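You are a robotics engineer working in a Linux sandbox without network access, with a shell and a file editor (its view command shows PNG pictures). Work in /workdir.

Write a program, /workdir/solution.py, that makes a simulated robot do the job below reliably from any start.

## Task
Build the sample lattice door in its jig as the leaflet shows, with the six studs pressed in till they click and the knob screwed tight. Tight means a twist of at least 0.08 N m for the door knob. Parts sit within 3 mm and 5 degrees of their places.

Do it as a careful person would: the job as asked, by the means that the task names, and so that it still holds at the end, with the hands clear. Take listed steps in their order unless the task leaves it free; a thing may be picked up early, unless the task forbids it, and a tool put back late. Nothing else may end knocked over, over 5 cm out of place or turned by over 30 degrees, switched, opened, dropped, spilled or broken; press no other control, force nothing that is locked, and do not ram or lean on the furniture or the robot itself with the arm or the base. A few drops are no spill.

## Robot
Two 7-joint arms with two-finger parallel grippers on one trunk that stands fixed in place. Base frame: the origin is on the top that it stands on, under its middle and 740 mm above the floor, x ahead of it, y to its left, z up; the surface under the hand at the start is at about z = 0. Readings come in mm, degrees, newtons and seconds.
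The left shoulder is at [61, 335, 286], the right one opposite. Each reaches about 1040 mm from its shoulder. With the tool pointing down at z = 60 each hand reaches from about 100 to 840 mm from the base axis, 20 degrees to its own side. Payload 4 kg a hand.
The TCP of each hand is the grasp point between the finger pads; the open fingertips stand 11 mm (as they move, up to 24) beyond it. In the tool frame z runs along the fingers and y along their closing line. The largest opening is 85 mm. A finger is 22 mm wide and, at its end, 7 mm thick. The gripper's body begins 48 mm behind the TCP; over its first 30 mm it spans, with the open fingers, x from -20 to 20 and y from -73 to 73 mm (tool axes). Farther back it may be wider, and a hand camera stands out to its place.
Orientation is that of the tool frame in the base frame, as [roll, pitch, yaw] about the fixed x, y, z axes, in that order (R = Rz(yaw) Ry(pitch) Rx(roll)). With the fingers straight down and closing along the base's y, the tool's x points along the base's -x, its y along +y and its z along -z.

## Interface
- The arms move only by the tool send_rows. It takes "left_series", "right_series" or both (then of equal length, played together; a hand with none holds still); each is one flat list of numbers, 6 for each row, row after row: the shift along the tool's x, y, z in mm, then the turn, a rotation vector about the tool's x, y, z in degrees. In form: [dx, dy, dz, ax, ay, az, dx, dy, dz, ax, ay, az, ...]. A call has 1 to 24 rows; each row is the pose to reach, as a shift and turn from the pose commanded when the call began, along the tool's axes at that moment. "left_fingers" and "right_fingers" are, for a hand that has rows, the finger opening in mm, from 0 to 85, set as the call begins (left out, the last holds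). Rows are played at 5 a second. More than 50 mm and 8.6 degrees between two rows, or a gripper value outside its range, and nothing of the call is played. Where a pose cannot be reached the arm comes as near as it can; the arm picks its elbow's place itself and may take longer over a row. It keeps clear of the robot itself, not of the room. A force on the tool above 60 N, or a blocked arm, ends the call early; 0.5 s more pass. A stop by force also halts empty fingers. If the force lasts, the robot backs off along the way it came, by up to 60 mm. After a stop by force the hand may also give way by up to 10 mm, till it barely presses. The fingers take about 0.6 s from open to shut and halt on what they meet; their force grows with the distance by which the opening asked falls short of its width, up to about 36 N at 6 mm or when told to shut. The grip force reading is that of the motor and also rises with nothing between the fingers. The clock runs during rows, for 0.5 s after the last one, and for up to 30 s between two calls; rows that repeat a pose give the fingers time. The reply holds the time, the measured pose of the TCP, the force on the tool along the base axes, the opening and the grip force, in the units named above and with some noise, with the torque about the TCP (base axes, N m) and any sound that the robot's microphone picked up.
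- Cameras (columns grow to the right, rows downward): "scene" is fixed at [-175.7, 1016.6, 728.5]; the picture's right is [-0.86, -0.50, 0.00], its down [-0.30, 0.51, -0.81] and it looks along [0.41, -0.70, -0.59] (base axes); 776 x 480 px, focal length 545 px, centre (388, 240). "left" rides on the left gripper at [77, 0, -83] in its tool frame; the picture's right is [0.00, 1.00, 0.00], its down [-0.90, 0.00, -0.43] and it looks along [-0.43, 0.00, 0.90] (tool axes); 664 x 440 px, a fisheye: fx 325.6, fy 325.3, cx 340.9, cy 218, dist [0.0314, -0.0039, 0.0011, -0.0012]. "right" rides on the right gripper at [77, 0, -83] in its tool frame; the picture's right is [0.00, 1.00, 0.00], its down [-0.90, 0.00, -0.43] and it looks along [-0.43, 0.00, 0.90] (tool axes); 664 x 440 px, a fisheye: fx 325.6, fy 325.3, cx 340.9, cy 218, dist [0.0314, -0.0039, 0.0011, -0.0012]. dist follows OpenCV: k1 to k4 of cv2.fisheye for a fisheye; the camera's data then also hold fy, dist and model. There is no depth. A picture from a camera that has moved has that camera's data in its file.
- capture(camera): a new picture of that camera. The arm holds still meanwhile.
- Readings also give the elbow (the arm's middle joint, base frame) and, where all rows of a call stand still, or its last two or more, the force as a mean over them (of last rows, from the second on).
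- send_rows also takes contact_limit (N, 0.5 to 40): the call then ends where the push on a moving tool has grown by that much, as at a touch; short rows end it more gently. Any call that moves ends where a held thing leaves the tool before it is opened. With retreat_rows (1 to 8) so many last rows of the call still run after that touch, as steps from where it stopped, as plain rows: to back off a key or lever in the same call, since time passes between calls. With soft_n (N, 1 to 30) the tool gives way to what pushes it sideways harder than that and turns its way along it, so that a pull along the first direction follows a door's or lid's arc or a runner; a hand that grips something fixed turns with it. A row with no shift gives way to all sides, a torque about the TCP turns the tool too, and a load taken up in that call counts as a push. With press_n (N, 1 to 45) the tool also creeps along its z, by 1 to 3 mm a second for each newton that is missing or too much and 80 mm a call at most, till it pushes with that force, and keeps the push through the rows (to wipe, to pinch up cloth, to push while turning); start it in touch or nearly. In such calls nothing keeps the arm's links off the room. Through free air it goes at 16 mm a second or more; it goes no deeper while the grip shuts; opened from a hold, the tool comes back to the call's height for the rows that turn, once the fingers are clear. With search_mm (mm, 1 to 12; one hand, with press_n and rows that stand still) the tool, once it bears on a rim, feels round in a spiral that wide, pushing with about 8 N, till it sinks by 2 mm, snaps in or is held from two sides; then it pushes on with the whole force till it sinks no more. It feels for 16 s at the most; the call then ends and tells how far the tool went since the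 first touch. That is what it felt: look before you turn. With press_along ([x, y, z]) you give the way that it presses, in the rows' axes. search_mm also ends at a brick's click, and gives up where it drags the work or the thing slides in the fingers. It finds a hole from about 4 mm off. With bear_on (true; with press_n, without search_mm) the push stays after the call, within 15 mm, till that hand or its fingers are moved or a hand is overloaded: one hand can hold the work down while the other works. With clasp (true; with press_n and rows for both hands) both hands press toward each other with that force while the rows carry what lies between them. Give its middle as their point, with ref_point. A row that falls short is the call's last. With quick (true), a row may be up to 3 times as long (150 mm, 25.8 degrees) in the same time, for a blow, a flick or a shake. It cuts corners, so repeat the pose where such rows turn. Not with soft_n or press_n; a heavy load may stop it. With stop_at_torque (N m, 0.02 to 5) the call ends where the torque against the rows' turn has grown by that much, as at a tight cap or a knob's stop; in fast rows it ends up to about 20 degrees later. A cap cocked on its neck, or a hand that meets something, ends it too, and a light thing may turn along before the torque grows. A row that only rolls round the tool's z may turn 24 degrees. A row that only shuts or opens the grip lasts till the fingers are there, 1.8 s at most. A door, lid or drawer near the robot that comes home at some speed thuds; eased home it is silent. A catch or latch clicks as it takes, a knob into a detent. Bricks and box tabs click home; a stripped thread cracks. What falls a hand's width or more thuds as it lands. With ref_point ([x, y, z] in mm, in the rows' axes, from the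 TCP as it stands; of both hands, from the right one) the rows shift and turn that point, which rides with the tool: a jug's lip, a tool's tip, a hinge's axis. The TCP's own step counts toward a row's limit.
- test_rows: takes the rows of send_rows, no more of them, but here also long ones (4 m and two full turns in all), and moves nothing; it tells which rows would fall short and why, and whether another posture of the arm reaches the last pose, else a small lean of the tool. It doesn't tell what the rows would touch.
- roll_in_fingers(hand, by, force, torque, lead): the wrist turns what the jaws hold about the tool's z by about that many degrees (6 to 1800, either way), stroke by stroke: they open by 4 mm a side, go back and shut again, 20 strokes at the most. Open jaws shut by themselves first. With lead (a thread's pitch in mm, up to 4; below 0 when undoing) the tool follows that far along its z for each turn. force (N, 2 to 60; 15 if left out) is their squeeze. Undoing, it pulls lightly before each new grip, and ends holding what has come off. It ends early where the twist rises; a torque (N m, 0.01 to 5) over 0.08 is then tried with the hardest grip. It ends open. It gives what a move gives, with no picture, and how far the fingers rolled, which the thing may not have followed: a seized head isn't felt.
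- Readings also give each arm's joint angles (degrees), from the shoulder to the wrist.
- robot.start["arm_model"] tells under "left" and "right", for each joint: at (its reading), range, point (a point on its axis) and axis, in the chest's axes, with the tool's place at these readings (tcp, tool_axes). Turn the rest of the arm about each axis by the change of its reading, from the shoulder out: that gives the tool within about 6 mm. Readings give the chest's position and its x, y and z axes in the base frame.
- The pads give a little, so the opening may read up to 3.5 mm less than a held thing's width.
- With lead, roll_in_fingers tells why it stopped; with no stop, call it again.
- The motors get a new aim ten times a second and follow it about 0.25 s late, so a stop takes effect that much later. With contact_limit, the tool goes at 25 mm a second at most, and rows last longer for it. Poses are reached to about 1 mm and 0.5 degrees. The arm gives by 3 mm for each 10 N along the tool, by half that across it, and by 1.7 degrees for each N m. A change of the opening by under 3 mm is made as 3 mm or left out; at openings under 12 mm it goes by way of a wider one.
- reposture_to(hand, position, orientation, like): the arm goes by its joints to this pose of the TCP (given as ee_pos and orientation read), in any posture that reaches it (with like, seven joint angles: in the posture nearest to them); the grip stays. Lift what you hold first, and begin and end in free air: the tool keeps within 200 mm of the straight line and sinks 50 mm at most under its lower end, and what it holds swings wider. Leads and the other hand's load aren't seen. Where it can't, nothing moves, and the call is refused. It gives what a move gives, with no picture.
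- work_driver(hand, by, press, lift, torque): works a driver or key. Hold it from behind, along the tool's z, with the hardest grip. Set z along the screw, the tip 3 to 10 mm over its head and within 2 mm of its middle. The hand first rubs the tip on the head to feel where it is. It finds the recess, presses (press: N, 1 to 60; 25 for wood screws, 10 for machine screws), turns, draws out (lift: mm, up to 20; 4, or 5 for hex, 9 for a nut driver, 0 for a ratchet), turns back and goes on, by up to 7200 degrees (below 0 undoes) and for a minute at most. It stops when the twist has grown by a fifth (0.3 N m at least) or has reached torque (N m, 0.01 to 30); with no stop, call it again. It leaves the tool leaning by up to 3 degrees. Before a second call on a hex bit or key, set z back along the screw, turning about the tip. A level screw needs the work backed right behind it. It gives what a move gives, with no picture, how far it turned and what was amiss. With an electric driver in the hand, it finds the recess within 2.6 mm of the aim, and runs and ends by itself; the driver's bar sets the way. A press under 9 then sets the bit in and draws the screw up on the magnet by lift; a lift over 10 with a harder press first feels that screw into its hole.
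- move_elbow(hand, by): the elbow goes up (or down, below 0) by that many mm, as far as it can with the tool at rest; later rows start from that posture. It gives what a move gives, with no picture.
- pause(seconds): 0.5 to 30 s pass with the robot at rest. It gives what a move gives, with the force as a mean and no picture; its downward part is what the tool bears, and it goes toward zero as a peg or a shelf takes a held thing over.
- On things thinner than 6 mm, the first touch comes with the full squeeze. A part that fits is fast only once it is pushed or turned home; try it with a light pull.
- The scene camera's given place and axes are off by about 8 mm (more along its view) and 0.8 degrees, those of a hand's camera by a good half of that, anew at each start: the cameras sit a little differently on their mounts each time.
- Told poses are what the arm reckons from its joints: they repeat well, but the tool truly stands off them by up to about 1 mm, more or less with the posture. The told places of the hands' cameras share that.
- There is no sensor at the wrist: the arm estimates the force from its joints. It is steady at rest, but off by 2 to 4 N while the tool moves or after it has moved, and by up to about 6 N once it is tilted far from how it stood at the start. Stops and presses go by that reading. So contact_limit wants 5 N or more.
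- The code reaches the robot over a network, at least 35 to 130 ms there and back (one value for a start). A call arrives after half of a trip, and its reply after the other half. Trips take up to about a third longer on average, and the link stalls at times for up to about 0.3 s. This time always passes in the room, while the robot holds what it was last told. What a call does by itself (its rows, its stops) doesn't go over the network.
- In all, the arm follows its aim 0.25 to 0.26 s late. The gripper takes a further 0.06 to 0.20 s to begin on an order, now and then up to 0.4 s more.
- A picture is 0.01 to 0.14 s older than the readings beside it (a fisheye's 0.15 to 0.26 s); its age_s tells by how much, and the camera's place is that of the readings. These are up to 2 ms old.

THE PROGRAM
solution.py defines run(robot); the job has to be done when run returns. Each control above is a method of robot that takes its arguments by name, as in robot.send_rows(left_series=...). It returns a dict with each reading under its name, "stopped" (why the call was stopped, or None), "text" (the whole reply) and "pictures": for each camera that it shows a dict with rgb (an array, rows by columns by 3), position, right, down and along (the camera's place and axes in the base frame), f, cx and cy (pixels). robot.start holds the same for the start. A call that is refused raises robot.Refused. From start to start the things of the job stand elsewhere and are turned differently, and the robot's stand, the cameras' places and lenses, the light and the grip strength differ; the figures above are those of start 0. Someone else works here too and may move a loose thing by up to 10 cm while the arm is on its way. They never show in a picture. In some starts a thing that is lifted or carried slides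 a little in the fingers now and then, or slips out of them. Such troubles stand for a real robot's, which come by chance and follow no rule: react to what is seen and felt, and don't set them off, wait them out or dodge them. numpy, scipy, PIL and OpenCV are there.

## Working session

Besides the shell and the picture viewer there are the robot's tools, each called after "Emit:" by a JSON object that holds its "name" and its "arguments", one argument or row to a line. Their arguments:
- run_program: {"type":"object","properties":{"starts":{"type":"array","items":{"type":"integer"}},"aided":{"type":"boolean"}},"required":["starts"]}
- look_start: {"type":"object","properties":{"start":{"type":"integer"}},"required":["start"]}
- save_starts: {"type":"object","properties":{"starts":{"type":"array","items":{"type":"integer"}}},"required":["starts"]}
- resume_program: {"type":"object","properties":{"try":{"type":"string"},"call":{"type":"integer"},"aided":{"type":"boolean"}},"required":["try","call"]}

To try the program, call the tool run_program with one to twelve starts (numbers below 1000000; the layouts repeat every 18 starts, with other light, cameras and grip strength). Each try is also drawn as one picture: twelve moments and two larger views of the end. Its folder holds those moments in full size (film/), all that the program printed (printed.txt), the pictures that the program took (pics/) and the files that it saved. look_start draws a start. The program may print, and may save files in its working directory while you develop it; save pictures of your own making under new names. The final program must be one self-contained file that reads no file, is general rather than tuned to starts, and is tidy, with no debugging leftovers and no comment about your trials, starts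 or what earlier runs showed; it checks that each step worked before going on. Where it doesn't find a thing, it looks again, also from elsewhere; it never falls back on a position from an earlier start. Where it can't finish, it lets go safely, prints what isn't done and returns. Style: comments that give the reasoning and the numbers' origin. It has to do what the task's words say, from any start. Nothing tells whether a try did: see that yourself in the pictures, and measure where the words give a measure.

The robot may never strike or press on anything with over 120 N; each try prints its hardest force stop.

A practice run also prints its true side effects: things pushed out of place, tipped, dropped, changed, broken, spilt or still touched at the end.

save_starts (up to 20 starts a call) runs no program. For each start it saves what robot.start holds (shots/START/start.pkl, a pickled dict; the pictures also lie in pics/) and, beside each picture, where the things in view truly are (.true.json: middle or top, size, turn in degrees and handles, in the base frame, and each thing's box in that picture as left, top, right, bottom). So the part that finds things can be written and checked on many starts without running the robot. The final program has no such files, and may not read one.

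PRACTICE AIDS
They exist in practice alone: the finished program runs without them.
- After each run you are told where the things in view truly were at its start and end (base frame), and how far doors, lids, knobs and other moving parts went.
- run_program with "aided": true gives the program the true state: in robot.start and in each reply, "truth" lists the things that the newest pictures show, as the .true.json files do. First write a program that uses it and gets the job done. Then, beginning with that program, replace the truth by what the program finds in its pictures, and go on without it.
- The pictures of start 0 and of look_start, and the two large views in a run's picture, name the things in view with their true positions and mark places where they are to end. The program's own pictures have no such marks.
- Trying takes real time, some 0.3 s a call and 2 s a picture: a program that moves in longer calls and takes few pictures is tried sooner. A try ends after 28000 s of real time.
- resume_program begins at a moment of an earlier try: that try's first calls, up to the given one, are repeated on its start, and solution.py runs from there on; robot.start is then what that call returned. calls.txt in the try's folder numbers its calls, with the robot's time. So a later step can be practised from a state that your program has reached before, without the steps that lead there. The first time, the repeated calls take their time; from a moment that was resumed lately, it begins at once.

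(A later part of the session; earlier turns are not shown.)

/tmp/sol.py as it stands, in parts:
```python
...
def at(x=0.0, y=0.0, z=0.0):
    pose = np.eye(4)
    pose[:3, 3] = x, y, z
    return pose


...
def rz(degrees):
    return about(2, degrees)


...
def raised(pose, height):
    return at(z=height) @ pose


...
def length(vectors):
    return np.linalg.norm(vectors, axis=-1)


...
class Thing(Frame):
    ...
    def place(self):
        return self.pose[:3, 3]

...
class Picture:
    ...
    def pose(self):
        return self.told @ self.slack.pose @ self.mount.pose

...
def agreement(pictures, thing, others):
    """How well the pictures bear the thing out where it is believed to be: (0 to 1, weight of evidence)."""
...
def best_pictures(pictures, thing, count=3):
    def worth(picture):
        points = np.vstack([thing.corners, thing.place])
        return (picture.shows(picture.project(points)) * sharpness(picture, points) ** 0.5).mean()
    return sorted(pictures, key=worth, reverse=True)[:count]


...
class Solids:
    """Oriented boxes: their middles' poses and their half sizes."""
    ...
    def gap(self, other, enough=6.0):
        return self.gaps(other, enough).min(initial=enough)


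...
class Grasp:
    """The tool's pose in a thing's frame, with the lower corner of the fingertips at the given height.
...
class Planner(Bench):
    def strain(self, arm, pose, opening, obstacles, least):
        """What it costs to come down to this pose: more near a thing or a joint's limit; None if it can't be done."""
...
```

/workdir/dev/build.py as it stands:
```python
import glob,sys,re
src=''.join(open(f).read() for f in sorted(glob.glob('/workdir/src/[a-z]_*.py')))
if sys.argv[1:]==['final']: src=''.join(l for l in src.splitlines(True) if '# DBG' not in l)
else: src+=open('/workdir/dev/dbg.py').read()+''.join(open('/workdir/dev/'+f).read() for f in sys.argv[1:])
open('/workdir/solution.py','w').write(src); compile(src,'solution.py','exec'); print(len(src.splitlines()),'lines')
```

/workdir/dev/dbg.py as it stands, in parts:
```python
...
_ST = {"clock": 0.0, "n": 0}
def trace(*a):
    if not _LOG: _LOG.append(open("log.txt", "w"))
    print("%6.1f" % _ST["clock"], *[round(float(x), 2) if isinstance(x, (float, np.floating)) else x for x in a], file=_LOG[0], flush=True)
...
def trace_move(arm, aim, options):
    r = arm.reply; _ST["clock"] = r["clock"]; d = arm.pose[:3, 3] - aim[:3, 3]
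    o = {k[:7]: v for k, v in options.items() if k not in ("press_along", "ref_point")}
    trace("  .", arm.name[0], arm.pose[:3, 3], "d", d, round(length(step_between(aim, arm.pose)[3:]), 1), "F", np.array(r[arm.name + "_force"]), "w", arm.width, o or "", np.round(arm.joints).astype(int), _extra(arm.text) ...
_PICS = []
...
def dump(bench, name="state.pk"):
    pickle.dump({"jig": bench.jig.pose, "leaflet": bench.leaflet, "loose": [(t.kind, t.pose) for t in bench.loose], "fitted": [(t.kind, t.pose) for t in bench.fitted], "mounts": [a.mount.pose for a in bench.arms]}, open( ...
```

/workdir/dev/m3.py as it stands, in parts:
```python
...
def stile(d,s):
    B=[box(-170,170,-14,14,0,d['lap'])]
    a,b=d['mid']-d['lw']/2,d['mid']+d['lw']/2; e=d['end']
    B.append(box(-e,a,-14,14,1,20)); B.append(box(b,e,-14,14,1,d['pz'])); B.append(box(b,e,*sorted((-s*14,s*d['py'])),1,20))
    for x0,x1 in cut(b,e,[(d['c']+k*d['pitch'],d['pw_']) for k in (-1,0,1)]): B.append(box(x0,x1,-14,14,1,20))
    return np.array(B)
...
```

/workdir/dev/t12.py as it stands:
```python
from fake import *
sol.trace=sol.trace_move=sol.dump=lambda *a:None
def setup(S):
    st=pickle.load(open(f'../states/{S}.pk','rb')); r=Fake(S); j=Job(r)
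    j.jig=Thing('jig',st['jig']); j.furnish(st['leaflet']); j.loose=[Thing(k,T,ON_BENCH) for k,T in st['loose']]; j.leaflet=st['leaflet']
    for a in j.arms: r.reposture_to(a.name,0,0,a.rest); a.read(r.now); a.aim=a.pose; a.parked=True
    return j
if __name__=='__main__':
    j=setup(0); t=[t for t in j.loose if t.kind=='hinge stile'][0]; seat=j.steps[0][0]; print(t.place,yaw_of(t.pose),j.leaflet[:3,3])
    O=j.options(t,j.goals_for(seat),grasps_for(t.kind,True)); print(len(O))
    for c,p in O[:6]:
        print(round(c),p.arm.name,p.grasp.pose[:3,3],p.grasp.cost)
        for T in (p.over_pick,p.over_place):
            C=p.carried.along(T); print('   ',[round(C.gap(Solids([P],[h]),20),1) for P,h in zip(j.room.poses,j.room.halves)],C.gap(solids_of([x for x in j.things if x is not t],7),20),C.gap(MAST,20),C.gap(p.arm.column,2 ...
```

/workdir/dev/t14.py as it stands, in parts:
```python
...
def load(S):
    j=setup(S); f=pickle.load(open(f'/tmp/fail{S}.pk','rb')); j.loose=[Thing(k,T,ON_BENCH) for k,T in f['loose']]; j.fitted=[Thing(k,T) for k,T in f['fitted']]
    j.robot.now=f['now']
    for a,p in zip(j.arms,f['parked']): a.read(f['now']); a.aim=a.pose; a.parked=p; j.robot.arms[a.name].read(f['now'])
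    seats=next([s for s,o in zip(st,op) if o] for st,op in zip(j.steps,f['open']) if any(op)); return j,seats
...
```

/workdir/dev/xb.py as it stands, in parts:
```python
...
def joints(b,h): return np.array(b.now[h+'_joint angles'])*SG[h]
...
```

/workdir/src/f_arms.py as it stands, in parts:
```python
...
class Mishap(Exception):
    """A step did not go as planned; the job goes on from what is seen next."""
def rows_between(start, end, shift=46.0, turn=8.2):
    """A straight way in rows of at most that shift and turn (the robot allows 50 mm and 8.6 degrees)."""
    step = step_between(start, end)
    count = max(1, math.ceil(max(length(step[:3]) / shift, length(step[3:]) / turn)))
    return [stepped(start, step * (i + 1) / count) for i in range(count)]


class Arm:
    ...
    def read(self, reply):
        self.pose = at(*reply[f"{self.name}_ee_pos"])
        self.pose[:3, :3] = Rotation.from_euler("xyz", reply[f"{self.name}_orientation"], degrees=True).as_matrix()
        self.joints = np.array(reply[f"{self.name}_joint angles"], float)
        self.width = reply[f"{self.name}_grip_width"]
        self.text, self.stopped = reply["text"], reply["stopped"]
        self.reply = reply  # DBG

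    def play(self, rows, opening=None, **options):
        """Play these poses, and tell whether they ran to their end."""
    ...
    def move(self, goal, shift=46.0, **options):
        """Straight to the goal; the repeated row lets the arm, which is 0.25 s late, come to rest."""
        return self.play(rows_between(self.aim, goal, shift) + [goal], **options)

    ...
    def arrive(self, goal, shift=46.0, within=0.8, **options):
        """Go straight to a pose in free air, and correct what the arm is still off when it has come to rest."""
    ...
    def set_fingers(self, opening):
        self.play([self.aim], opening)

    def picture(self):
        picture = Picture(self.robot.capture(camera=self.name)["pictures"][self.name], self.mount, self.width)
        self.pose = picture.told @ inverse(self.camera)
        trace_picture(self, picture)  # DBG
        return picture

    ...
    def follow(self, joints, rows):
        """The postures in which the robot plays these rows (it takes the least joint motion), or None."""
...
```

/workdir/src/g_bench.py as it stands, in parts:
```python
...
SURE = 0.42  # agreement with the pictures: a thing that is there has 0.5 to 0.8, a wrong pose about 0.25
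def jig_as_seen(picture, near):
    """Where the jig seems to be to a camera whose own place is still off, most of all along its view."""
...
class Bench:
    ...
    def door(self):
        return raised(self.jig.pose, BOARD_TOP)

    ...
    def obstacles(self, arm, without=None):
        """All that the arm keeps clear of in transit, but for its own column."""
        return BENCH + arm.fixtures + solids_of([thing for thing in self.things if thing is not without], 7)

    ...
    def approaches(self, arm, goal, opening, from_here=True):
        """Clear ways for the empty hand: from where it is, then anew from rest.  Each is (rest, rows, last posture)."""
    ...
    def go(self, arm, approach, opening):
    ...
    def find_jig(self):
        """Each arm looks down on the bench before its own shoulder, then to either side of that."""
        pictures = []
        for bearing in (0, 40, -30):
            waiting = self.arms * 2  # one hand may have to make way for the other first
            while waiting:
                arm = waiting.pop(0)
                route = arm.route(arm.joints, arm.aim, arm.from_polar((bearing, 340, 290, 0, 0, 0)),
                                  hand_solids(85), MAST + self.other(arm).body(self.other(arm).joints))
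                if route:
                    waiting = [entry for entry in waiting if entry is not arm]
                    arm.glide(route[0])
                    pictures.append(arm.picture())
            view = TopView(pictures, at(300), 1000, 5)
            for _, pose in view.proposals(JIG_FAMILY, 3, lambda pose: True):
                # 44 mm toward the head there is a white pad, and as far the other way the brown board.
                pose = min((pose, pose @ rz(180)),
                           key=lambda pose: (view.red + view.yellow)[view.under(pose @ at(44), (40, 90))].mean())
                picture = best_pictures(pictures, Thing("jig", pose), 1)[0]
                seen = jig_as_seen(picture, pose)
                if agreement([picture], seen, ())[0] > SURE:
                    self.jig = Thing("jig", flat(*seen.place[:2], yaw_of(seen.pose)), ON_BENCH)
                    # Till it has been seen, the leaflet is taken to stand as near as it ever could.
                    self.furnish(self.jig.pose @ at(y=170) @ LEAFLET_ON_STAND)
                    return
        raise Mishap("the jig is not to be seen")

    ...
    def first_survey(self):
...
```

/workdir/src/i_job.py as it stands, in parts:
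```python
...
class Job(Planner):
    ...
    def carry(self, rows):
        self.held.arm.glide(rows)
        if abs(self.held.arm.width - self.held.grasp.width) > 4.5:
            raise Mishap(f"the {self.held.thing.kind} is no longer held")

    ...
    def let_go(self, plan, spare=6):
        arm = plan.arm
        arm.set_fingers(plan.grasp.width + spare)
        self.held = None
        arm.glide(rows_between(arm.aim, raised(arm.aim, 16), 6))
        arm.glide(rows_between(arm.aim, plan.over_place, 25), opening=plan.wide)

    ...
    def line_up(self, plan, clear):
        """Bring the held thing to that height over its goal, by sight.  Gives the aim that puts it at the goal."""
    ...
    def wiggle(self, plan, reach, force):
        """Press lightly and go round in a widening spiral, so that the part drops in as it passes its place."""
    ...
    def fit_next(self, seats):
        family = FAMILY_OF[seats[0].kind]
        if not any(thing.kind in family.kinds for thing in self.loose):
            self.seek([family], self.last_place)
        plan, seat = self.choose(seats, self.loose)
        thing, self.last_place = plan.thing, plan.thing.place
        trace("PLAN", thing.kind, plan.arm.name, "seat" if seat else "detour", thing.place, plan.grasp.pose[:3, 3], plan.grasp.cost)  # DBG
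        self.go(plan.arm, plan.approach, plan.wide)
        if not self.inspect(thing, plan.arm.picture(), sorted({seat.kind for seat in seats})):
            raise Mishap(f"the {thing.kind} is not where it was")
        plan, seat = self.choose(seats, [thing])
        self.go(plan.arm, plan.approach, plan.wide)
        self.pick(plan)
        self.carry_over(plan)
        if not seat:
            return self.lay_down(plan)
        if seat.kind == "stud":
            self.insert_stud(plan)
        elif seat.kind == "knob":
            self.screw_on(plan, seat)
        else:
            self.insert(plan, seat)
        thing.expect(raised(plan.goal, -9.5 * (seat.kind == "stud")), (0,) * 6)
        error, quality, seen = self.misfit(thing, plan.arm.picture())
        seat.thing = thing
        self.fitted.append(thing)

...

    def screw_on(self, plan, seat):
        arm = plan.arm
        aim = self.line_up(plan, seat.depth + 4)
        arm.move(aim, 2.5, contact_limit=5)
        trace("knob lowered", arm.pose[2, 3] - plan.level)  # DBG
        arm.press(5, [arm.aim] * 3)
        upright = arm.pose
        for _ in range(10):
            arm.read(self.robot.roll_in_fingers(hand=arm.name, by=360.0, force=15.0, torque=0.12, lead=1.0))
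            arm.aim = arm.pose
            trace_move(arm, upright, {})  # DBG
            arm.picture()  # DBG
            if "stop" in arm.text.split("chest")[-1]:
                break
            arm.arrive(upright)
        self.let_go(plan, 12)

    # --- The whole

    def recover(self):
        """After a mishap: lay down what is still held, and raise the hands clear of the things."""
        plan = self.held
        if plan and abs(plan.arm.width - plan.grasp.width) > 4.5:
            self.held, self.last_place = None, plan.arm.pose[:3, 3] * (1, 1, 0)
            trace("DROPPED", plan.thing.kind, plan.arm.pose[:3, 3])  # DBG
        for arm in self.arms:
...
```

View /workdir/pics/p.png

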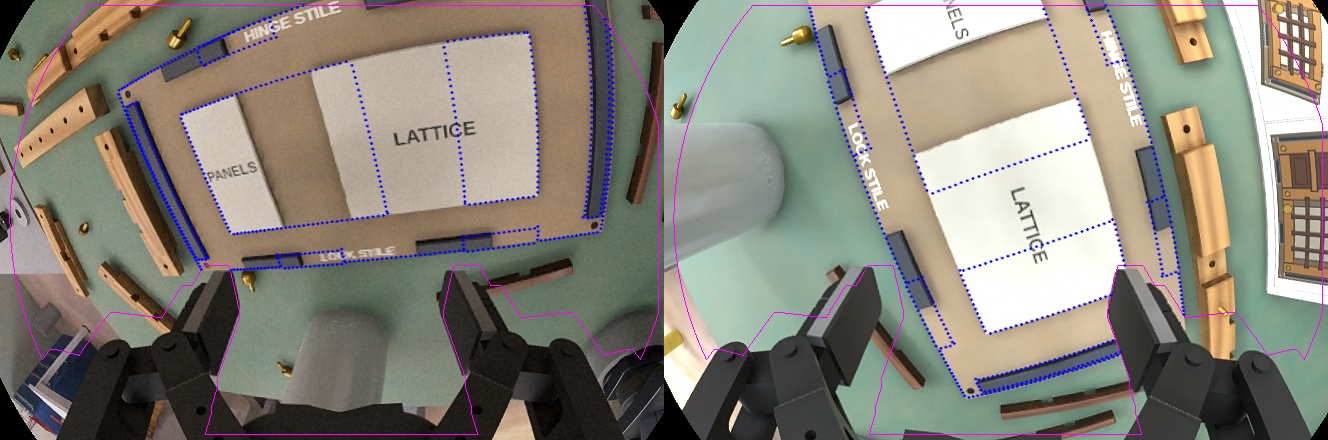

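```bash
cd /workdir && python3 - <<'E'
p='src/g_bench.py'; s=open(p).read()
old=s[s.index("                # 44 mm toward the head"):s.index("                    self.jig = Thing(")]
new='''                picture = best_pictures(pictures, Thing("jig", pose), 1)[0]
                seen = max((jig_as_seen(picture, pose @ rz(turn)) for turn in (0, 180)),
                           key=lambda seen: agreement([picture], seen, ())[0])
                if agreement([picture], seen, ())[0] > SURE:
'''
s=s.replace(old,new); open(p,'w').write(s)

p='src/i_job.py'; s=open(p).read()
old=s[s.index("    def screw_on(self"):s.index("    # --- The whole")]
new='''    def set_on_pin(self, plan, seat):
        """The knob slides over the pin till its thread meets the pin's, some 4.5 mm short of the stile."""
        arm = plan.arm
        for attempt in range(4):
            arm.move(self.line_up(plan, seat.depth + 4), 2.5, contact_limit=5)
            trace("knob lowered", arm.pose[2, 3] - plan.level)  # DBG
            if arm.pose[2, 3] > plan.level + 6:
                self.wiggle(plan, 1 + attempt / 2, 5)
                trace("knob wiggled", arm.pose[2, 3] - plan.level)  # DBG
            if arm.pose[2, 3] < plan.level + 7:
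                return self.let_go(plan, 12)
            self.carry(rows_between(arm.aim, raised(arm.aim, 8), 6))
        raise Mishap("the knob does not go onto its pin")

    def reach_round(self, axis):
        """Bring an open hand over the knob.  Gives the arm and its poses for one clockwise stroke."""
        options = []
        for arm, pitch in itertools.product(self.arms, (0, 10, -10, 20, -20, 30, -30)):
            poses = [axis @ Grasp(24, 15, turn=-turn, pitch=pitch).pose for turn in np.arange(0, 360, 7.5)]
            strains = [self.strain(arm, pose, 34, arm.fixtures + arm.column, 2) for pose in poses]
            for first, count in itertools.product(range(0, 48, 2), (23, 17, 13, 9)):
                stroke = [(first + i) % 48 for i in range(count)]
                if all(strains[i] is not None for i in stroke):
                    cost = 2 * max(strains[i] for i in stroke) + abs(pitch) + 2 * (23 - count) + 8 * arm.parked
                    options.append((cost, arm, [poses[i] for i in stroke]))
        for _, arm, poses in sorted(options, key=lambda option: option[0])[:60]:
            for approach in self.approaches(arm, raised(poses[0], 35), 34):
                postures = arm.follow(approach[2], rows_between(raised(poses[0], 35), poses[0]) + poses)
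                if postures and sum(map(arm.links, postures[::3]), Solids()).gap(self.obstacles(arm)) > 0:
                    self.go(arm, approach, 34)
                    return arm, poses
        raise Mishap("no arm gets round the knob")

'''
s=s.replace(old,new).replace("self.screw_on(plan, seat)","self.set_on_pin(plan, seat)"); open(p,'w').write(s)
p='dev/dbg.py'; s=open(p).read()
s=s.replace('''"w", arm.width, o or ""''','''"w", arm.width, *(["M", str(r[arm.name + "_moment"]), "g", r[arm.name + "_grasp_force"]] if _ST.get("M") else []), o or ""''')
open(p,'w').write(s)
E
cat > dev/r_x6.py <<'E'
def tk(arm):
    arm.picture(); r=arm.robot.pause(seconds=0.5)
    trace("TRUTH",[t for t in r.get("truth",[]) if "knob" in str(t.get("name")) and length(np.array(t["centre"])-arm.pose[:3,3])<90])
def manual(j,arm,poses,grip,lim):
    for n in range(40):
        arm.set_fingers(grip)
        done=not arm.play(poses[1:]+poses[-1:],stop_at_torque=lim)
        if done: break
        arm.set_fingers(32); arm.play(poses[::-1]+poses[:1])
        if n%3==0: tk(arm)
    trace("MANUAL strokes",n,len(poses)); tk(arm)
def twist(arm,axis,deg,step,**k):
    p=axis[:3,3]; arm.play(rows_between(arm.aim,at(*p)@rz(-deg)@at(*-p)@arm.aim,40,step)+[at(*p)@rz(-deg)@at(*-p)@arm.aim]*2,**k)
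def run(robot):
    j=Job(robot); t=time.process_time()
    try:
        j.first_survey(); dump(j); j.last_place=j.jig.place
        j.fit_next([j.steps[0][1]]); j.fit_next(j.steps[-1]); y=round(j.jig.place[1],-1); _ST["M"]=1
        axis=raised(j.door@j.steps[-1][0].pose,2)
        arm,poses=j.reach_round(axis); arm.arrive(raised(poses[0],20),20); arm.move(poses[0],5,contact_limit=7); tk(arm)
        if y in (420,120):
            manual(j,arm,poses,22 if y==120 else 0,0.12)
            arm.set_fingers(32); arm.play(rows_between(arm.aim,poses[0])+poses[:1]); arm.set_fingers(0)
            if y==120:
                for i in range(12): twist(arm,axis,5,2.5)
                tk(arm)
            else:
                twist(arm,axis,40,2,stop_at_torque=0.15); tk(arm)
            arm.set_fingers(34)
        else:
            arm.play(poses[:12])
            for tq in ([0.12]*8 if y==220 else [0.3]*8):
                arm.read(robot.roll_in_fingers(hand=arm.name,by=720.0,force=15.0,torque=tq,lead=0.7)); trace_move(arm,arm.aim,{}); arm.aim=arm.pose; tk(arm)
                if "stopped:" in arm.text: break
        arm.play(rows_between(arm.aim,raised(arm.aim,60),10),opening=40); tk(arm)
    except Exception: trace(traceback.format_exc()); print(traceback.format_exc()[-300:])
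E
cd dev; cat > t20.py <<'E'
from t12 import *
for S in map(int,sys.argv[1:]):
    j=setup(S); t=time.time(); arm,P=j.reach_round(raised(j.door@j.steps[-1][0].pose,2)); print(S,arm.name,len(P),round(math.degrees(math.acos(min(1,-P[0][2,2])))),arm.joints.round(),round(time.time()-t,1))
E
python3 t20.py $(seq 0 17); cd ..; python3 dev/build.py r_x6.py
```

```text
0 right 23 0 [ 30.  71. -87.  91.  71.  86. 150.] 0.6
1 right 23 0 [ 59.  76. -76.  36.  71.  93. 161.] 2.0
2 right 23 0 [ 42.  73. -83.  69.  71.  89. 160.] 0.6
3 left 23 0 [ 37.  40. -43. 102.  34.  52.  -5.] 0.4
4 left 23 0 [ 25.  32. -45. 118.  34.  43.  -1.] 0.4
5 left 23 0 [ -24.   32.   68.  129.  -43.   47. -133.] 0.4
6 right 23 0 [ 60.  59. -42.  60.  37.  73.   8.] 0.4
7 right 23 0 [ 30.  71. -87.  91.  71.  87. 150.] 0.6
8 left 23 0 [ 37.  40. -43. 102.  34.  52.  -5.] 0.4
9 right 23 0 [ 40.  69. -82.  85.  68.  84. 148.] 0.7
10 left 23 0 [ -29.   16.   21.  135.  -11.   31. -151.] 0.7
11 right 23 0 [ 43.  73. -83.  69.  71.  89. 160.] 0.6
12 right 23 0 [ 42.  73. -83.  69.  71.  89. 160.] 0.6
13 right 23 0 [ 42.  73. -83.  69.  71.  89. 160.] 0.6
14 left 23 0 [ 37.  40. -43. 102.  34.  52.  -5.] 0.4
15 left 17 20 [-54.  20.  -7. 133. -16.  43. -30.] 0.3
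16 left 23 0 [ 25.  32. -45. 118.  34.  43.  -1.] 0.4
17 left 23 0 [ 42.  45. -42.  92.  34.  57.  -5.] 0.4
1825 lines
```

Emit:
{"name": "run_program", "arguments": {
  "starts": [15,2,7,3],
  "aided": true
}}

```text
start 15: the program ran to its end; ended at 227 s after 105 calls; force stops 0; side effects: none; picture: runs/015_start15/film.png
truly, at the start (base frame, mm): hinge stile middle [479.0, 754.0, 11.0], turned 89.0 degrees; lock stile middle [468.0, 252.0, 16.0], turned -87.0 degrees; kick rail middle [299.0, 790.0, 10.0], turned -93.0 degrees; lock rail middle [281.0, 716.0, 10.0], turned -97.0 degrees; head rail middle [305.0, 660.0, 10.0], turned -90.0 degrees; muntin middle [217.0, 865.0, 6.0], turned 5.0 degrees; raised panel middle [351.0, 23.0, 9.0], turned 163.0 degrees; long lattice bar middle [212.0, 150.0, 6.0], turned -177.0 degrees; raised panel middle [130.0, -73.0, 9.0], turned -149.0 degrees; long lattice bar middle [422.0, 95.0, 6.0], turned -90.0 degrees; short lattice bar middle [201.0, 213.0, 6.0], turned -105.0 degrees; short lattice bar middle [54.0, 138.0, 6.0], turned -22.0 degrees; short lattice bar middle [288.0, 96.0, 6.0], turned -94.0 degrees; door stud middle [365.0, 889.0, 7.0], turned 150.0 degrees; door stud middle [247.0, 622.0, 7.0], turned 168.0 degrees; door stud middle [532.0, 782.0, 7.0], turned 125.0 degrees
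truly, at the end (base frame, mm): hinge stile middle [479.0, 754.0, 11.0], turned 89.0 degrees; lock stile middle [254.0, 420.0, 28.0], turned -90.0 degrees; kick rail middle [299.0, 790.0, 10.0], turned -93.0 degrees; lock rail middle [281.0, 716.0, 10.0], turned -97.0 degrees; head rail middle [305.0, 660.0, 10.0], turned -90.0 degrees; muntin middle [217.0, 865.0, 6.0], turned 5.0 degrees; raised panel middle [351.0, 23.0, 9.0], turned 163.0 degrees; long lattice bar middle [212.0, 150.0, 6.0], turned -177.0 degrees; raised panel middle [130.0, -73.0, 9.0], turned -149.0 degrees; long lattice bar middle [422.0, 95.0, 6.0], turned -90.0 degrees; short lattice bar middle [201.0, 213.0, 6.0], turned -105.0 degrees; short lattice bar middle [54.0, 138.0, 6.0], turned -22.0 degrees; short lattice bar middle [288.0, 96.0, 6.0], turned -94.0 degrees; door stud middle [365.0, 889.0, 7.0], turned 150.0 degrees; door stud middle [247.0, 622.0, 7.0], turned 168.0 degrees; door stud middle [532.0, 782.0, 7.0], turned 125.0 degrees

start 2: the program ran to its end; ended at 384 s after 101 calls; force stops 0; side effects: none; picture: runs/015_start2/film.png
truly, at the start (base frame, mm): hinge stile middle [487.0, 410.0, 11.0], turned -90.0 degrees; lock stile middle [482.0, -19.0, 16.0], turned -85.0 degrees; kick rail middle [305.0, 578.0, 10.0], turned -90.0 degrees; lock rail middle [305.0, 510.0, 10.0], turned -88.0 degrees; head rail middle [308.0, 452.0, 10.0], turned -94.0 degrees; muntin middle [208.0, 674.0, 6.0], turned 152.0 degrees; raised panel middle [237.0, -99.0, 9.0], turned -3.0 degrees; long lattice bar middle [385.0, -88.0, 6.0], turned -92.0 degrees; raised panel middle [251.0, -258.0, 9.0], turned 3.0 degrees; long lattice bar middle [427.0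, -83.0, 6.0], turned -90.0 degrees; short lattice bar middle [134.0, 4.0, 6.0], turned 119.0 degrees; short lattice bar middle [330.0, -157.0, 6.0], turned 1.0 degrees; short lattice bar middle [167.0, 134.0, 6.0], turned -28.0 degrees; door stud middle [552.0, 471.0, 7.0], turned -119.0 degrees; door stud middle [442.0, 390.0, 7.0], turned -173.0 degrees; door stud middle [352.0, 649.0, 7.0], turned -108.0 degrees
truly, at the end (base frame, mm): hinge stile middle [487.0, 410.0, 11.0], turned -90.0 degrees; lock stile middle [254.0, 220.0, 28.0], turned -90.0 degrees; kick rail middle [305.0, 578.0, 10.0], turned -90.0 degrees; lock rail middle [305.0, 510.0, 10.0], turned -88.0 degrees; head rail middle [308.0, 452.0, 10.0], turned -94.0 degrees; muntin middle [208.0, 674.0, 6.0], turned 152.0 degrees; raised panel middle [237.0, -99.0, 9.0], turned -3.0 degrees; long lattice bar middle [385.0, -88.0, 6.0], turned -92.0 degrees; raised panel middle [251.0, -258.0, 9.0], turned 3.0 degrees; long lattice bar middle [427.0, -83.0, 6.0], turned -90.0 degrees; short lattice bar middle [134.0, 4.0, 6.0], turned 119.0 degrees; short lattice bar middle [330.0, -157.0, 6.0], turned 1.0 degrees; short lattice bar middle [167.0, 134.0, 6.0], turned -28.0 degrees; door stud middle [552.0, 471.0, 7.0], turned -119.0 degrees; door stud middle [442.0, 390.0, 7.0], turned -173.0 degrees; door stud middle [352.0, 649.0, 7.0], turned -108.0 degrees

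start 7: the program ran to its end; ended at 234 s after 124 calls; force stops 0; side effects: none; picture: runs/015_start7/film.png
truly, at the start (base frame, mm): hinge stile middle [480.0, 333.0, 11.0], turned -91.0 degrees; lock stile middle [476.0, -104.0, 16.0], turned -89.0 degrees; kick rail middle [296.0, 474.0, 10.0], turned -88.0 degrees; lock rail middle [305.0, 422.0, 10.0], turned -90.0 degrees; head rail middle [278.0, 364.0, 10.0], turned -92.0 degrees; muntin middle [345.0, 540.0, 6.0], turned 11.0 degrees; raised panel middle [342.0, -244.0, 9.0], turned 169.0 degrees; long lattice bar middle [193.0, 100.0, 6.0], turned 91.0 degrees; raised panel middle [272.0, -409.0, 9.0], turned 156.0 degrees; long lattice bar middle [418.0, -304.0, 6.0], turned -86.0 degrees; short lattice bar middle [352.0, -152.0, 6.0], turned 115.0 degrees; short lattice bar middle [178.0, -265.0, 6.0], turned 77.0 degrees; short lattice bar middle [138.0, -102.0, 6.0], turned -142.0 degrees; door stud middle [144.0, 530.0, 7.0], turned -64.0 degrees; door stud middle [326.0, 592.0, 7.0], turned 166.0 degrees; door stud middle [491.0, 579.0, 7.0], turned -47.0 degrees
truly, at the end (base frame, mm): hinge stile middle [480.0, 333.0, 11.0], turned -91.0 degrees; lock stile middle [254.0, 120.0, 28.0], turned -90.0 degrees; kick rail middle [296.0, 474.0, 10.0], turned -88.0 degrees; lock rail middle [305.0, 422.0, 10.0], turned -90.0 degrees; head rail middle [278.0, 364.0, 10.0], turned -92.0 degrees; muntin middle [345.0, 540.0, 6.0], turned 11.0 degrees; raised panel middle [342.0, -244.0, 9.0], turned 169.0 degrees; long lattice bar middle [193.0, 100.0, 6.0], turned 91.0 degrees; long lattice bar middle [418.0, -304.0, 6.0], turned -86.0 degrees; short lattice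 bar middle [352.0, -152.0, 6.0], turned 115.0 degrees; short lattice bar middle [178.0, -265.0, 6.0], turned 77.0 degrees; short lattice bar middle [138.0, -102.0, 6.0], turned -142.0 degrees; door stud middle [144.0, 530.0, 7.0], turned -64.0 degrees; door stud middle [326.0, 592.0, 7.0], turned 166.0 degrees; door stud middle [491.0, 579.0, 7.0], turned -47.0 degrees; door stud middle [446.0, 600.0, 7.0], turned -78.0 degrees

start 3: the program ran to its end; ended at 171 s after 56 calls; force stops 0; side effects: none; picture: runs/015_start3/film.png
truly, at the start (base frame, mm): hinge stile middle [484.0, 173.0, 11.0], turned 89.0 degrees; lock stile middle [485.0, -266.0, 16.0], turned -89.0 degrees; kick rail middle [305.0, 278.0, 10.0], turned -90.0 degrees; lock rail middle [303.0, 223.0, 10.0], turned -87.0 degrees; head rail middle [289.0, 166.0, 10.0], turned -92.0 degrees; muntin middle [424.0, 406.0, 6.0], turned -166.0 degrees; raised panel middle [230.0, -450.0, 9.0], turned -6.0 degrees; long lattice bar middle [458.0, -577.0, 6.0], turned 172.0 degrees; raised panel middle [191.0, -562.0, 9.0], turned -166.0 degrees; long lattice bar middle [477.0, -470.0, 6.0], turned -5.0 degrees; short lattice bar middle [440.0, -368.0, 6.0], turned 6.0 degrees; short lattice bar middle [228.0, -322.0, 6.0], turned -111.0 degrees; short lattice bar middle [310.0, -389.0, 6.0], turned -98.0 degrees; door stud middle [161.0, 321.0, 7.0], turned 70.0 degrees; door stud middle [166.0, 103.0, 7.0], turned -157.0 degrees; door stud middle [547.0, 148.0, 7.0], turned 21.0 degrees
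truly, at the end (base frame, mm): hinge stile middle [484.0, 173.0, 11.0], turned 89.0 degrees; lock stile middle [487.0, -265.0, 16.0], turned -90.0 degrees; kick rail middle [305.0, 278.0, 10.0], turned -90.0 degrees; lock rail middle [303.0, 223.0, 10.0], turned -87.0 degrees; head rail middle [289.0, 166.0, 10.0], turned -92.0 degrees; muntin middle [424.0, 406.0, 6.0], turned -166.0 degrees; raised panel middle [230.0, -450.0, 9.0], turned -6.0 degrees; long lattice bar middle [458.0, -577.0, 6.0], turned 172.0 degrees; raised panel middle [191.0, -562.0, 9.0], turned -166.0 degrees; long lattice bar middle [477.0, -470.0, 6.0], turned -5.0 degrees; short lattice bar middle [440.0, -368.0, 6.0], turned 6.0 degrees; short lattice bar middle [228.0, -322.0, 6.0], turned -111.0 degrees; short lattice bar middle [310.0, -389.0, 6.0], turned -98.0 degrees; door stud middle [161.0, 321.0, 7.0], turned 70.0 degrees; door stud middle [166.0, 103.0, 7.0], turned -157.0 degrees; door stud middle [547.0, 148.0, 7.0], turned 21.0 degrees
ide(rows)
    ~~~~~~~~~~~~~~~~~~~^^^^^^
  File "solution.py", line 874, in glide
    raise Mishap(f"the {self.name} arm was stopped: {self.stopped}")
<run_path>.Mishap: the right arm was stopped: stopped in row 4 (right hand): the held thing left the tool; the commanded pose is now the measured one
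```

```bash
cd /workdir; for s in 15 2; do echo == $s; awk '/knob lowered/{f=1} f' runs/015_start$s/log.txt | grep -v "picture\|aligned\|fits" | sed 's/  */ /g; s/\[ /[/g' | cut -c1-300 | head -34; done
```

```text
== 15
 182.3 knob lowered 4.82
 183.3 . r [255.9 419.7 79.7] d [-0.1 -0.1 -0.2] 0.1 F [-0.4 0.9 -0.2] w 36.8 {'right_f': 36.0} [62 73 -34 30 19 67 45] 
 184.7 . r [256.1 419.4 95.9] d [0.1 -0.4 0. ] 0.1 F [0.9 -0.4 0.1] w 36.8 [63 72 -34 29 19 69 45] 
 185.7 . r [255.1 418.3 96.3] d [0.2 -0.5 -0.6] 0.2 F [-0.7 1.4 1.3] w 50.8 {'right_f': 50.0} [62 72 -34 30 18 69 45] 
 185.7 misfit knob [0.67, 0.3, 3.91, -0.06, 0.56, 0.0] 4.16 0.59
 192.8 . r [527.9 -383.1 196.9] d [1.1 0.6 -1.6] 0.3 F [-0.5 0.1 -1.8] w 50.8 M [0.13, -0.22, -0.08] g 0.0 [-22 27 -18 95 4 56 41] 
 196.2 . r [355. -623.2 242.9] d [0.5 -0.6 -0.7] 0.1 F [0.8 3. 0. ] w 50.8 M [-0.38, 0.02, 0.01] g 0.0 [-47 18 -3 97 1 65 44] 
 201.6 . l [257.1 490.2 137.8] d [0.6 0.2 0.3] 0.1 F [-0.6 -2.1 -1.1] w 33.6 M [0.3, 0.0, -0.02] g 0.0 {'left_fi': 34.0} [-87 24 -45 125 6 48 83] 
 203.8 . l [251.3 434.5 110.7] d [0.6 0. -0.3] 0.1 F [-0.2 -1.2 1. ] w 33.6 M [0.26, 0.18, 0.15] g 0.1 {'left_fi': 34.0} [-90 33 -58 132 17 43 110] 
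 204.9 . l [250.6 434.2 96.1] d [-0.1 -0.3 0.1] 0.1 F [-2.4 -0.8 0. ] w 33.6 M [0.12, -0.25, 0.28] g 0.0 [-88 35 -56 133 19 40 109] 
 206.5 . l [250.8 434.5 75.6] d [0.1 0. -0.4] 0.1 F [-0.4 -2.6 0.7] w 33.6 M [0.3, -0.08, 0.11] g 0.1 {'contact': 7} [-85 37 -52 134 22 36 107] 
 206.5 TRUTH []
 208.9 . l [251.1 434.8 75.8] d [0.4 0.3 -0.2] 0.2 F [0.3 -1.7 0.1] w 24.4 M [0.11, -0.08, 0.06] g 35.7 {'left_fi': 0.0} [-85 37 -52 134 22 36 107] 
 210.9 . l [255.1 433.6 75.9] d [-2.8 11.7 -0.1] 91.6 F [-1.5 -1. -1.3] w 24.4 M [0.18, -0.31, -0.06] g 35.6 {'stop_at': 0.12} [-78 42 -55 129 30 47 118] ['stopped in row 5 (left hand): the torque grew by the amount asked; the commanded pose is now the measured one']
 210.9 MANUAL strokes 0 17
 210.9 TRUTH []
 213.2 . l [255.2 433.6 75.9] d [0.1 0. 0. ] 0.0 F [-1.9 -1.2 -1.8] w 32.0 M [0.17, -0.3, -0.07] g 0.1 {'left_fi': 32.0} [-77 42 -55 129 30 47 118] 
 214.8 . l [250.8 435. 76. ] d [0.1 0.5 -0. ] 0.3 F [-2.1 -1.1 -0.6] w 32.0 M [0.16, -0.38, -0.04] g 0.0 [-85 38 -52 134 22 36 107] 
 215.9 . l [251.2 435.1 76.2] d [0.5 0.6 0.2] 0.2 F [-0.4 -1. -0.6] w 24.4 M [0.11, -0.35, -0.02] g 36.2 {'left_fi': 0.0} [-85 38 -52 134 22 36 107] 
 221.6 . l [256.2 432.8 76.4] d [0.1 0.3 0.4] 0.3 F [-1.2 -2.4 -0.5] w 24.4 M [0.3, -0.25, 0.08] g 35.6 {'stop_at': 0.15} [-74 43 -57 128 33 50 123] ['stopped in row 21 (left hand): the torque grew by the amount asked; the commanded pose is now the measured one']
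 221.6 TRUTH []
 223.9 . l [256.2 432.8 76.4] d [0. 0. 0.] 0.0 F [-1.6 -2.3 -0.5] w 34.0 M [0.3, -0.24, 0.04] g 0.1 {'left_fi': 34.0} [-74 43 -57 128 33 50 123] 
 225.7 . l [255.7 432.7 136.6] d [-0.5 -0.1 0.2] 0.1 F [-0.8 0.2 -2. ] w 40.0 M [-0.07, -0.14, -0.19] g 0.1 {'left_fi': 40.0} [-81 36 -66 124 25 60 129] 
 225.7 TRUTH []
== 2
 178.4 knob lowered 6.38
 183.8 . r [253.2 229.5 78.1] d [0.1 -0.2 0. ] 0.3 F [0. 0.3 3.6] w 23.9 {'press_n': 5.0} [56 65 -40 51 33 84 -27] 
 183.8 knob wiggled 6.38
 184.7 . r [253.3 230.4 76.7] d [0.1 0.9 -1.4] 0.0 F [0.3 0.4 0.9] w 35.9 {'right_f': 36.0} [56 66 -40 51 33 84 -27] 
 186.1 . r [253. 230. 92.9] d [-0.2 0.5 -1.2] 0.1 F [0.8 0.1 -2. ] w 35.9 [56 64 -41 50 33 86 -27] 
 187.1 . r [253.1 230.2 94.8] d [-0.5 0.3 -1.3] 0.4 F [-0.3 -0.4 -0.7] w 50.0 {'right_f': 50.0} [56 63 -41 54 33 83 -28] 
 187.1 misfit knob [0.62, 0.06, 4.69, 0.06, 0.9, -0.0] 5.0 0.67
 193.4 . r [251.1 227.3 105.2] d [-0.6 0.7 -1.9] 0.2 F [0.2 -0.5 -0.6] w 34.0 M [0.17, -0.07, -0.14] g 0.0 {'right_f': 34.0} [44 69 -73 68 63 85 140] 
 194.9 . r [250.8 226.2 106.6] d [-0.7 -0. -1.8] 0.3 F [0.6 -1.1 -1.3] w 34.0 M [0.15, 0.18, -0.04] g 0.1 {'right_f': 34.0} [43 69 -76 70 66 85 161] 
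 195.9 . r [251.5 226.6 92. ] d [0. 0.4 -1.4] 0.3 F [0.6 -0.6 0.2] w 34.0 M [-0.04, 0.06, 0.0] g 0.2 [43 71 -76 70 68 84 160] 
 196.9 . r [251.3 226.7 92.1] d [-0.2 0.5 -1.3] 0.3 F [0.6 -0.6 0.4] w 34.0 M [-0.03, 0.06, 0.0] g 0.1 [43 71 -76 70 68 84 160] 
 197.9 . r [251.4 226.7 93. ] d [-0.1 0.5 -0.4] 0.2 F [0.5 -0.3 -0.6] w 34.0 M [0.0, 0.09, 0.07] g 0.1 [43 71 -76 70 67 84 161] 
 199.4 . r [251. 226.6 72.8] d [-0.5 0.4 -0.6] 0.2 F [0.7 -0.3 0.2] w 34.0 M [0.07, 0.21, 0.04] g 0.2 {'contact': 7} [43 72 -75 71 68 82 160] 
 199.4 TRUTH []
 203.5 . r [251. 226.7 73.7] d [-0.5 0.5 0.3] 0.3 F [0.1 0.1 0.5] w 34.0 M [0.07, -0.06, 0.0] g 0.0 [45 67 -64 70 58 76 82] 
 252.9 . r [251.8 225.9 71.2] d [0.3 -0.3 -2.2] 179.8 F [-0.2 -0.2 -0.2] w 37.2 M [-0.11, -0.04, 0.06] g 0.1 [68 51 -6 72 5 58 -66] ['fingers rolled: 720.0', 'strokes: 5']
 252.9 TRUTH []
 312.7 . r [251.8 225.7 69.2] d [0. -0.2 -2. ] 0.4 F [0. 0.7 0.2] w 35.9 M [-0.14, 0.11, -0.16] g 0.1 [70 51 -1 72 0 57 -64] ['fingers rolled: 720.0', 'strokes: 6']
 312.7 TRUTH []
 380.2 . r [252.4 225.8 67.4] d [0.6 0.1 -1.8] 63.3 F [1. -0.4 -0.4] w 35.9 M [0.11, 0.05, -0.01] g 0.0 [63 53 -15 70 13 60 -9] ['fingers rolled: 687.0', 'strokes: 7', 'stopped: the twist at the wrist rose to the torque asked for']
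 380.2 TRUTH []
 383.3 . r [252.2 225.5 127.4] d [-0.2 -0.3 -0. ] 0.1 F [-0.5 1. -2.6] w 39.9 M [-0.15, -0.2, -0.02] g 0.0 {'right_f': 40.0} [63 49 -16 67 12 67 -8] 
 383.3 TRUTH []
```

```bash
cd /workdir && awk '/PLAN/{f=1} f' runs/015_start3/log.txt | grep -v "aligned\|fits" | sed 's/  */ /g; s/\[ /[/g' | cut -c1-260 | head -22
```

```text
 127.7 PLAN lock stile right seat [485.4 -267.2 -0.2] [0. 0. 32.4] 0.0
 160.4 . r [484.6 -267.2 88.4] d [-0.6 0. 0.8] 0.4 F [-0.5 -0.2 0.8] w 49.9 {'right_f': 50.0} [-12 36 -30 107 26 43 -122] 
 160.4 picture 17 right
 160.4 inspected long bar [0. 0. 0. 0. 0. 0.] 0.0
 160.4 inspected short bar [-0.9 -0.2 -0. 0. -0. -0.2] 0.63
 160.4 inspected stud [-2. -0.5 0. 0. -0. 1.2] 0.78
 160.4 inspected lock stile [-0.7 -0.2 -0.2 -0. 0. 0. ] 0.66
 163.0 . r [484.6 -267.1 88.4] d [-0.4 -0.5 0.7] 0.3 F [-0.6 -0.2 0.7] w 49.9 {'right_f': 50.0} [-12 36 -30 107 26 43 -122] 
 164.1 . r [484.7 -265.9 54.4] d [-0.3 0.7 0.4] 0.3 F [-0.7 0.1 0.7] w 40.0 {'right_f': 40.0} [-9 40 -26 108 28 38 -124] 
 165.1 . r [484.8 -266.2 54.8] d [-0.2 0.4 0.8] 0.3 F [-0.8 0. 0.7] w 40.0 [-9 40 -26 108 28 38 -124] 
 166.1 . r [484.8 -266.9 53.7] d [-0.2 -0.3 -0.3] 0.2 F [-0.8 0.8 0.9] w 40.0 [-10 40 -27 108 28 38 -123] 
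 167.9 . r [484.9 -266.7 32.1] d [-0.1 -0.1 0.1] 0.3 F [-0.1 0.7 0.6] w 40.0 {'contact': 7} [-8 42 -24 109 29 35 -124] 
 169.3 . r [485. -266.8 32.4] d [-0. -0.2 0.4] 0.3 F [-0.3 -0.4 0.8] w 28.1 {'right_f': 0.0} [-8 42 -24 109 29 35 -124] 
 170.5 . r [484.8 -267. 85.1] d [-0.2 -0.4 -2.6] 0.2 F [-0.8 -0.2 -0.6] w 0.0 [-12 37 -29 107 26 42 -122] ['stopped in row 4 (right hand): the held thing left the tool; the commanded pose is now the measured one']
 170.5 Traceback (most recent call last):
 File "solution.py", line 1807, in run
 j.fit_next([j.steps[0][1]]); j.fit_next(j.steps[-1]); y=round(j.jig.place[1],-1); _ST["M"]=1
 ~~~~~~~~~~^^^^^^^^^^^^^^^^^
 File "solution.py", line 1638, in fit_next
 self.pick(plan)
 ~~~~~~~~~^^^^^^
 File "solution.py", line 1545, in pick
```

```bash
cd /workdir && awk '/knob lowered/{f=1} f' runs/015_start7/log.txt | grep -v "picture\|aligned\|fits" | sed 's/  */ /g; s/\[ /[/g; s/d \[[^]]*\]//; s/F \[[^]]*\]//' | cut -c1-200 | sed -n '1,3p;12,60p'; python3 - <<'E'
import json,glob
f=glob.glob('/workdir/shots/2/pics/*.true.json')
for g in f:
    d=json.load(open(g)); 
    for t in d['things']:
        if 'knob' in t['name']: print(t)
    print([k for k in d if k!='things'])
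E
```

```text
 171.6 knob lowered 7.16
 177.0 . r [251.7 127.5 76.9]  0.0  w 24.5 {'press_n': 5.0} [41 52 -48 91 44 60 17] 
 177.0 knob wiggled 7.16
 184.0 knob lowered 7.02
 189.4 . r [251.7 128.2 76.8]  0.3  w 24.5 {'press_n': 5.0} [43 52 -47 89 43 62 18] 
 189.4 knob wiggled 5.62
 190.9 . r [251.7 128.2 76.8]  0.1  w 36.5 {'right_f': 36.0} [43 52 -47 89 43 62 18] 
 192.3 . r [251.3 127.8 89.6]  0.4  w 36.5 [42 51 -48 88 41 64 19] 
 193.3 . r [250.8 125.2 91.4]  0.7  w 50.4 {'right_f': 50.0} [39 50 -49 92 42 58 19] 
 193.3 misfit knob [-0.15, 0.56, 7.0, -0.16, 1.0, 0.0] 7.28 0.63
 199.0 . r [251.2 125.5 104.4]  0.5  w 34.3 M [-0.07, -0.06, 0.02] g 0.0 {'right_f': 34.0} [30 65 -78 91 64 78 154] 
 200.0 . r [250.6 125.9 89.9]  0.4  w 34.3 M [0.0, -0.14, 0.18] g 0.1 [30 66 -77 92 65 77 153] 
 201.0 . r [250.7 125.8 89.9]  0.5  w 34.3 M [-0.01, -0.14, 0.19] g 0.0 [30 66 -77 92 65 77 153] 
 201.9 . r [251.4 126.8 93.4]  0.4  w 34.3 M [0.13, -0.05, 0.24] g 0.2 [31 65 -77 92 65 77 154] 
 203.5 . r [251.6 125.9 73.3]  0.4  w 34.3 M [0.01, -0.28, 0.16] g 0.0 {'contact': 7} [31 67 -76 93 67 76 152] 
 203.5 TRUTH []
 206.0 . r [251.5 125.9 73.7]  0.4  w 24.7 M [0.02, -0.31, 0.14] g 17.9 {'right_f': 22.0} [31 67 -76 93 68 76 152] 
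 207.4 . r [251.5 125.9 73.6]  144.0  w 24.7 M [0.01, 0.0, 0.16] g 17.8 {'stop_at': 0.12} [31 65 -73 93 65 73 132] ['stopped in row 4 (right hand): the torque grew by the amount asked; the commanded p
 207.4 MANUAL strokes 0 23
 207.4 TRUTH []
 209.6 . r [251.5 125.9 73.5]  0.1  w 32.4 M [0.02, 0.02, 0.18] g 0.1 {'right_f': 32.0} [31 65 -73 93 65 73 132] 
 210.9 . r [250.9 126.9 73.6]  0.1  w 32.4 M [0.12, -0.19, 0.26] g 0.1 [31 67 -75 93 67 75 152] 
 211.9 . r [251.2 126.9 73.9]  0.2  w 24.7 M [0.02, -0.13, 0.23] g 33.4 {'right_f': 0.0} [31 67 -75 93 67 75 152] 
 213.2 . r [251.3 126.9 73.9]  0.3  w 24.7 M [0.13, -0.16, 0.14] g 33.7 [31 67 -76 93 67 76 147] 
 214.6 . r [251.3 126.8 73.9]  0.2  w 24.7 M [-0.06, -0.19, 0.11] g 33.1 [31 66 -75 93 66 75 142] 
 216.0 . r [251.4 126.9 73.5]  0.2  w 24.7 M [-0.16, -0.16, 0.06] g 34.0 [31 66 -74 93 66 74 138] 
 217.4 . r [251.4 126.9 73.5]  0.2  w 24.7 M [-0.41, -0.16, 0.19] g 33.3 [31 65 -73 93 65 74 134] 
 219.0 . r [251.5 126.9 73.5]  0.2  w 24.7 M [-0.07, -0.35, 0.1] g 33.9 [31 65 -72 93 64 73 129] 
 220.4 . r [251.7 126.9 73.5]  0.3  w 24.7 M [0.12, -0.32, 0.15] g 34.3 [31 64 -71 93 64 72 124] 
 221.8 . r [251.8 126.8 73.4]  0.4  w 24.7 M [0.22, -0.44, 0.19] g 33.4 [31 64 -71 93 63 71 120] 
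 223.3 . r [251.5 126.7 73.5]  0.2  w 24.7 M [0.22, -0.15, -0.04] g 33.6 [32 63 -70 93 63 71 115] 
 224.9 . r [251.5 126.8 73.5]  0.3  w 24.7 M [0.04, -0.14, -0.01] g 33.6 [32 63 -69 93 62 71 110] 
 226.5 . r [251.5 126.7 73.5]  0.2  w 24.7 M [-0.23, -0.05, 0.17] g 33.7 [32 62 -68 93 61 70 106] 
 227.8 . r [251.6 126.6 73.5]  0.3  w 24.7 M [-0.15, -0.03, 0.06] g 34.2 [32 62 -68 93 61 69 101] 
 229.2 . r [251.4 126.6 73.5]  0.4  w 24.7 M [-0.02, -0.02, 0.12] g 33.9 [32 61 -67 94 60 68 96] 
 229.2 TRUTH []
 231.3 . r [250.9 126.6 73.3]  0.2  w 34.1 M [0.03, -0.12, 0.14] g 0.0 {'right_f': 34.0} [33 61 -66 93 60 68 96] 
 233.1 . r [251.1 126.4 133.6]  0.3  w 40.1 M [-0.11, -0.18, 0.1] g 0.1 {'right_f': 40.0} [31 56 -71 90 55 74 100] 
 233.1 TRUTH []
['time_s']
['time_s']
['time_s']
```

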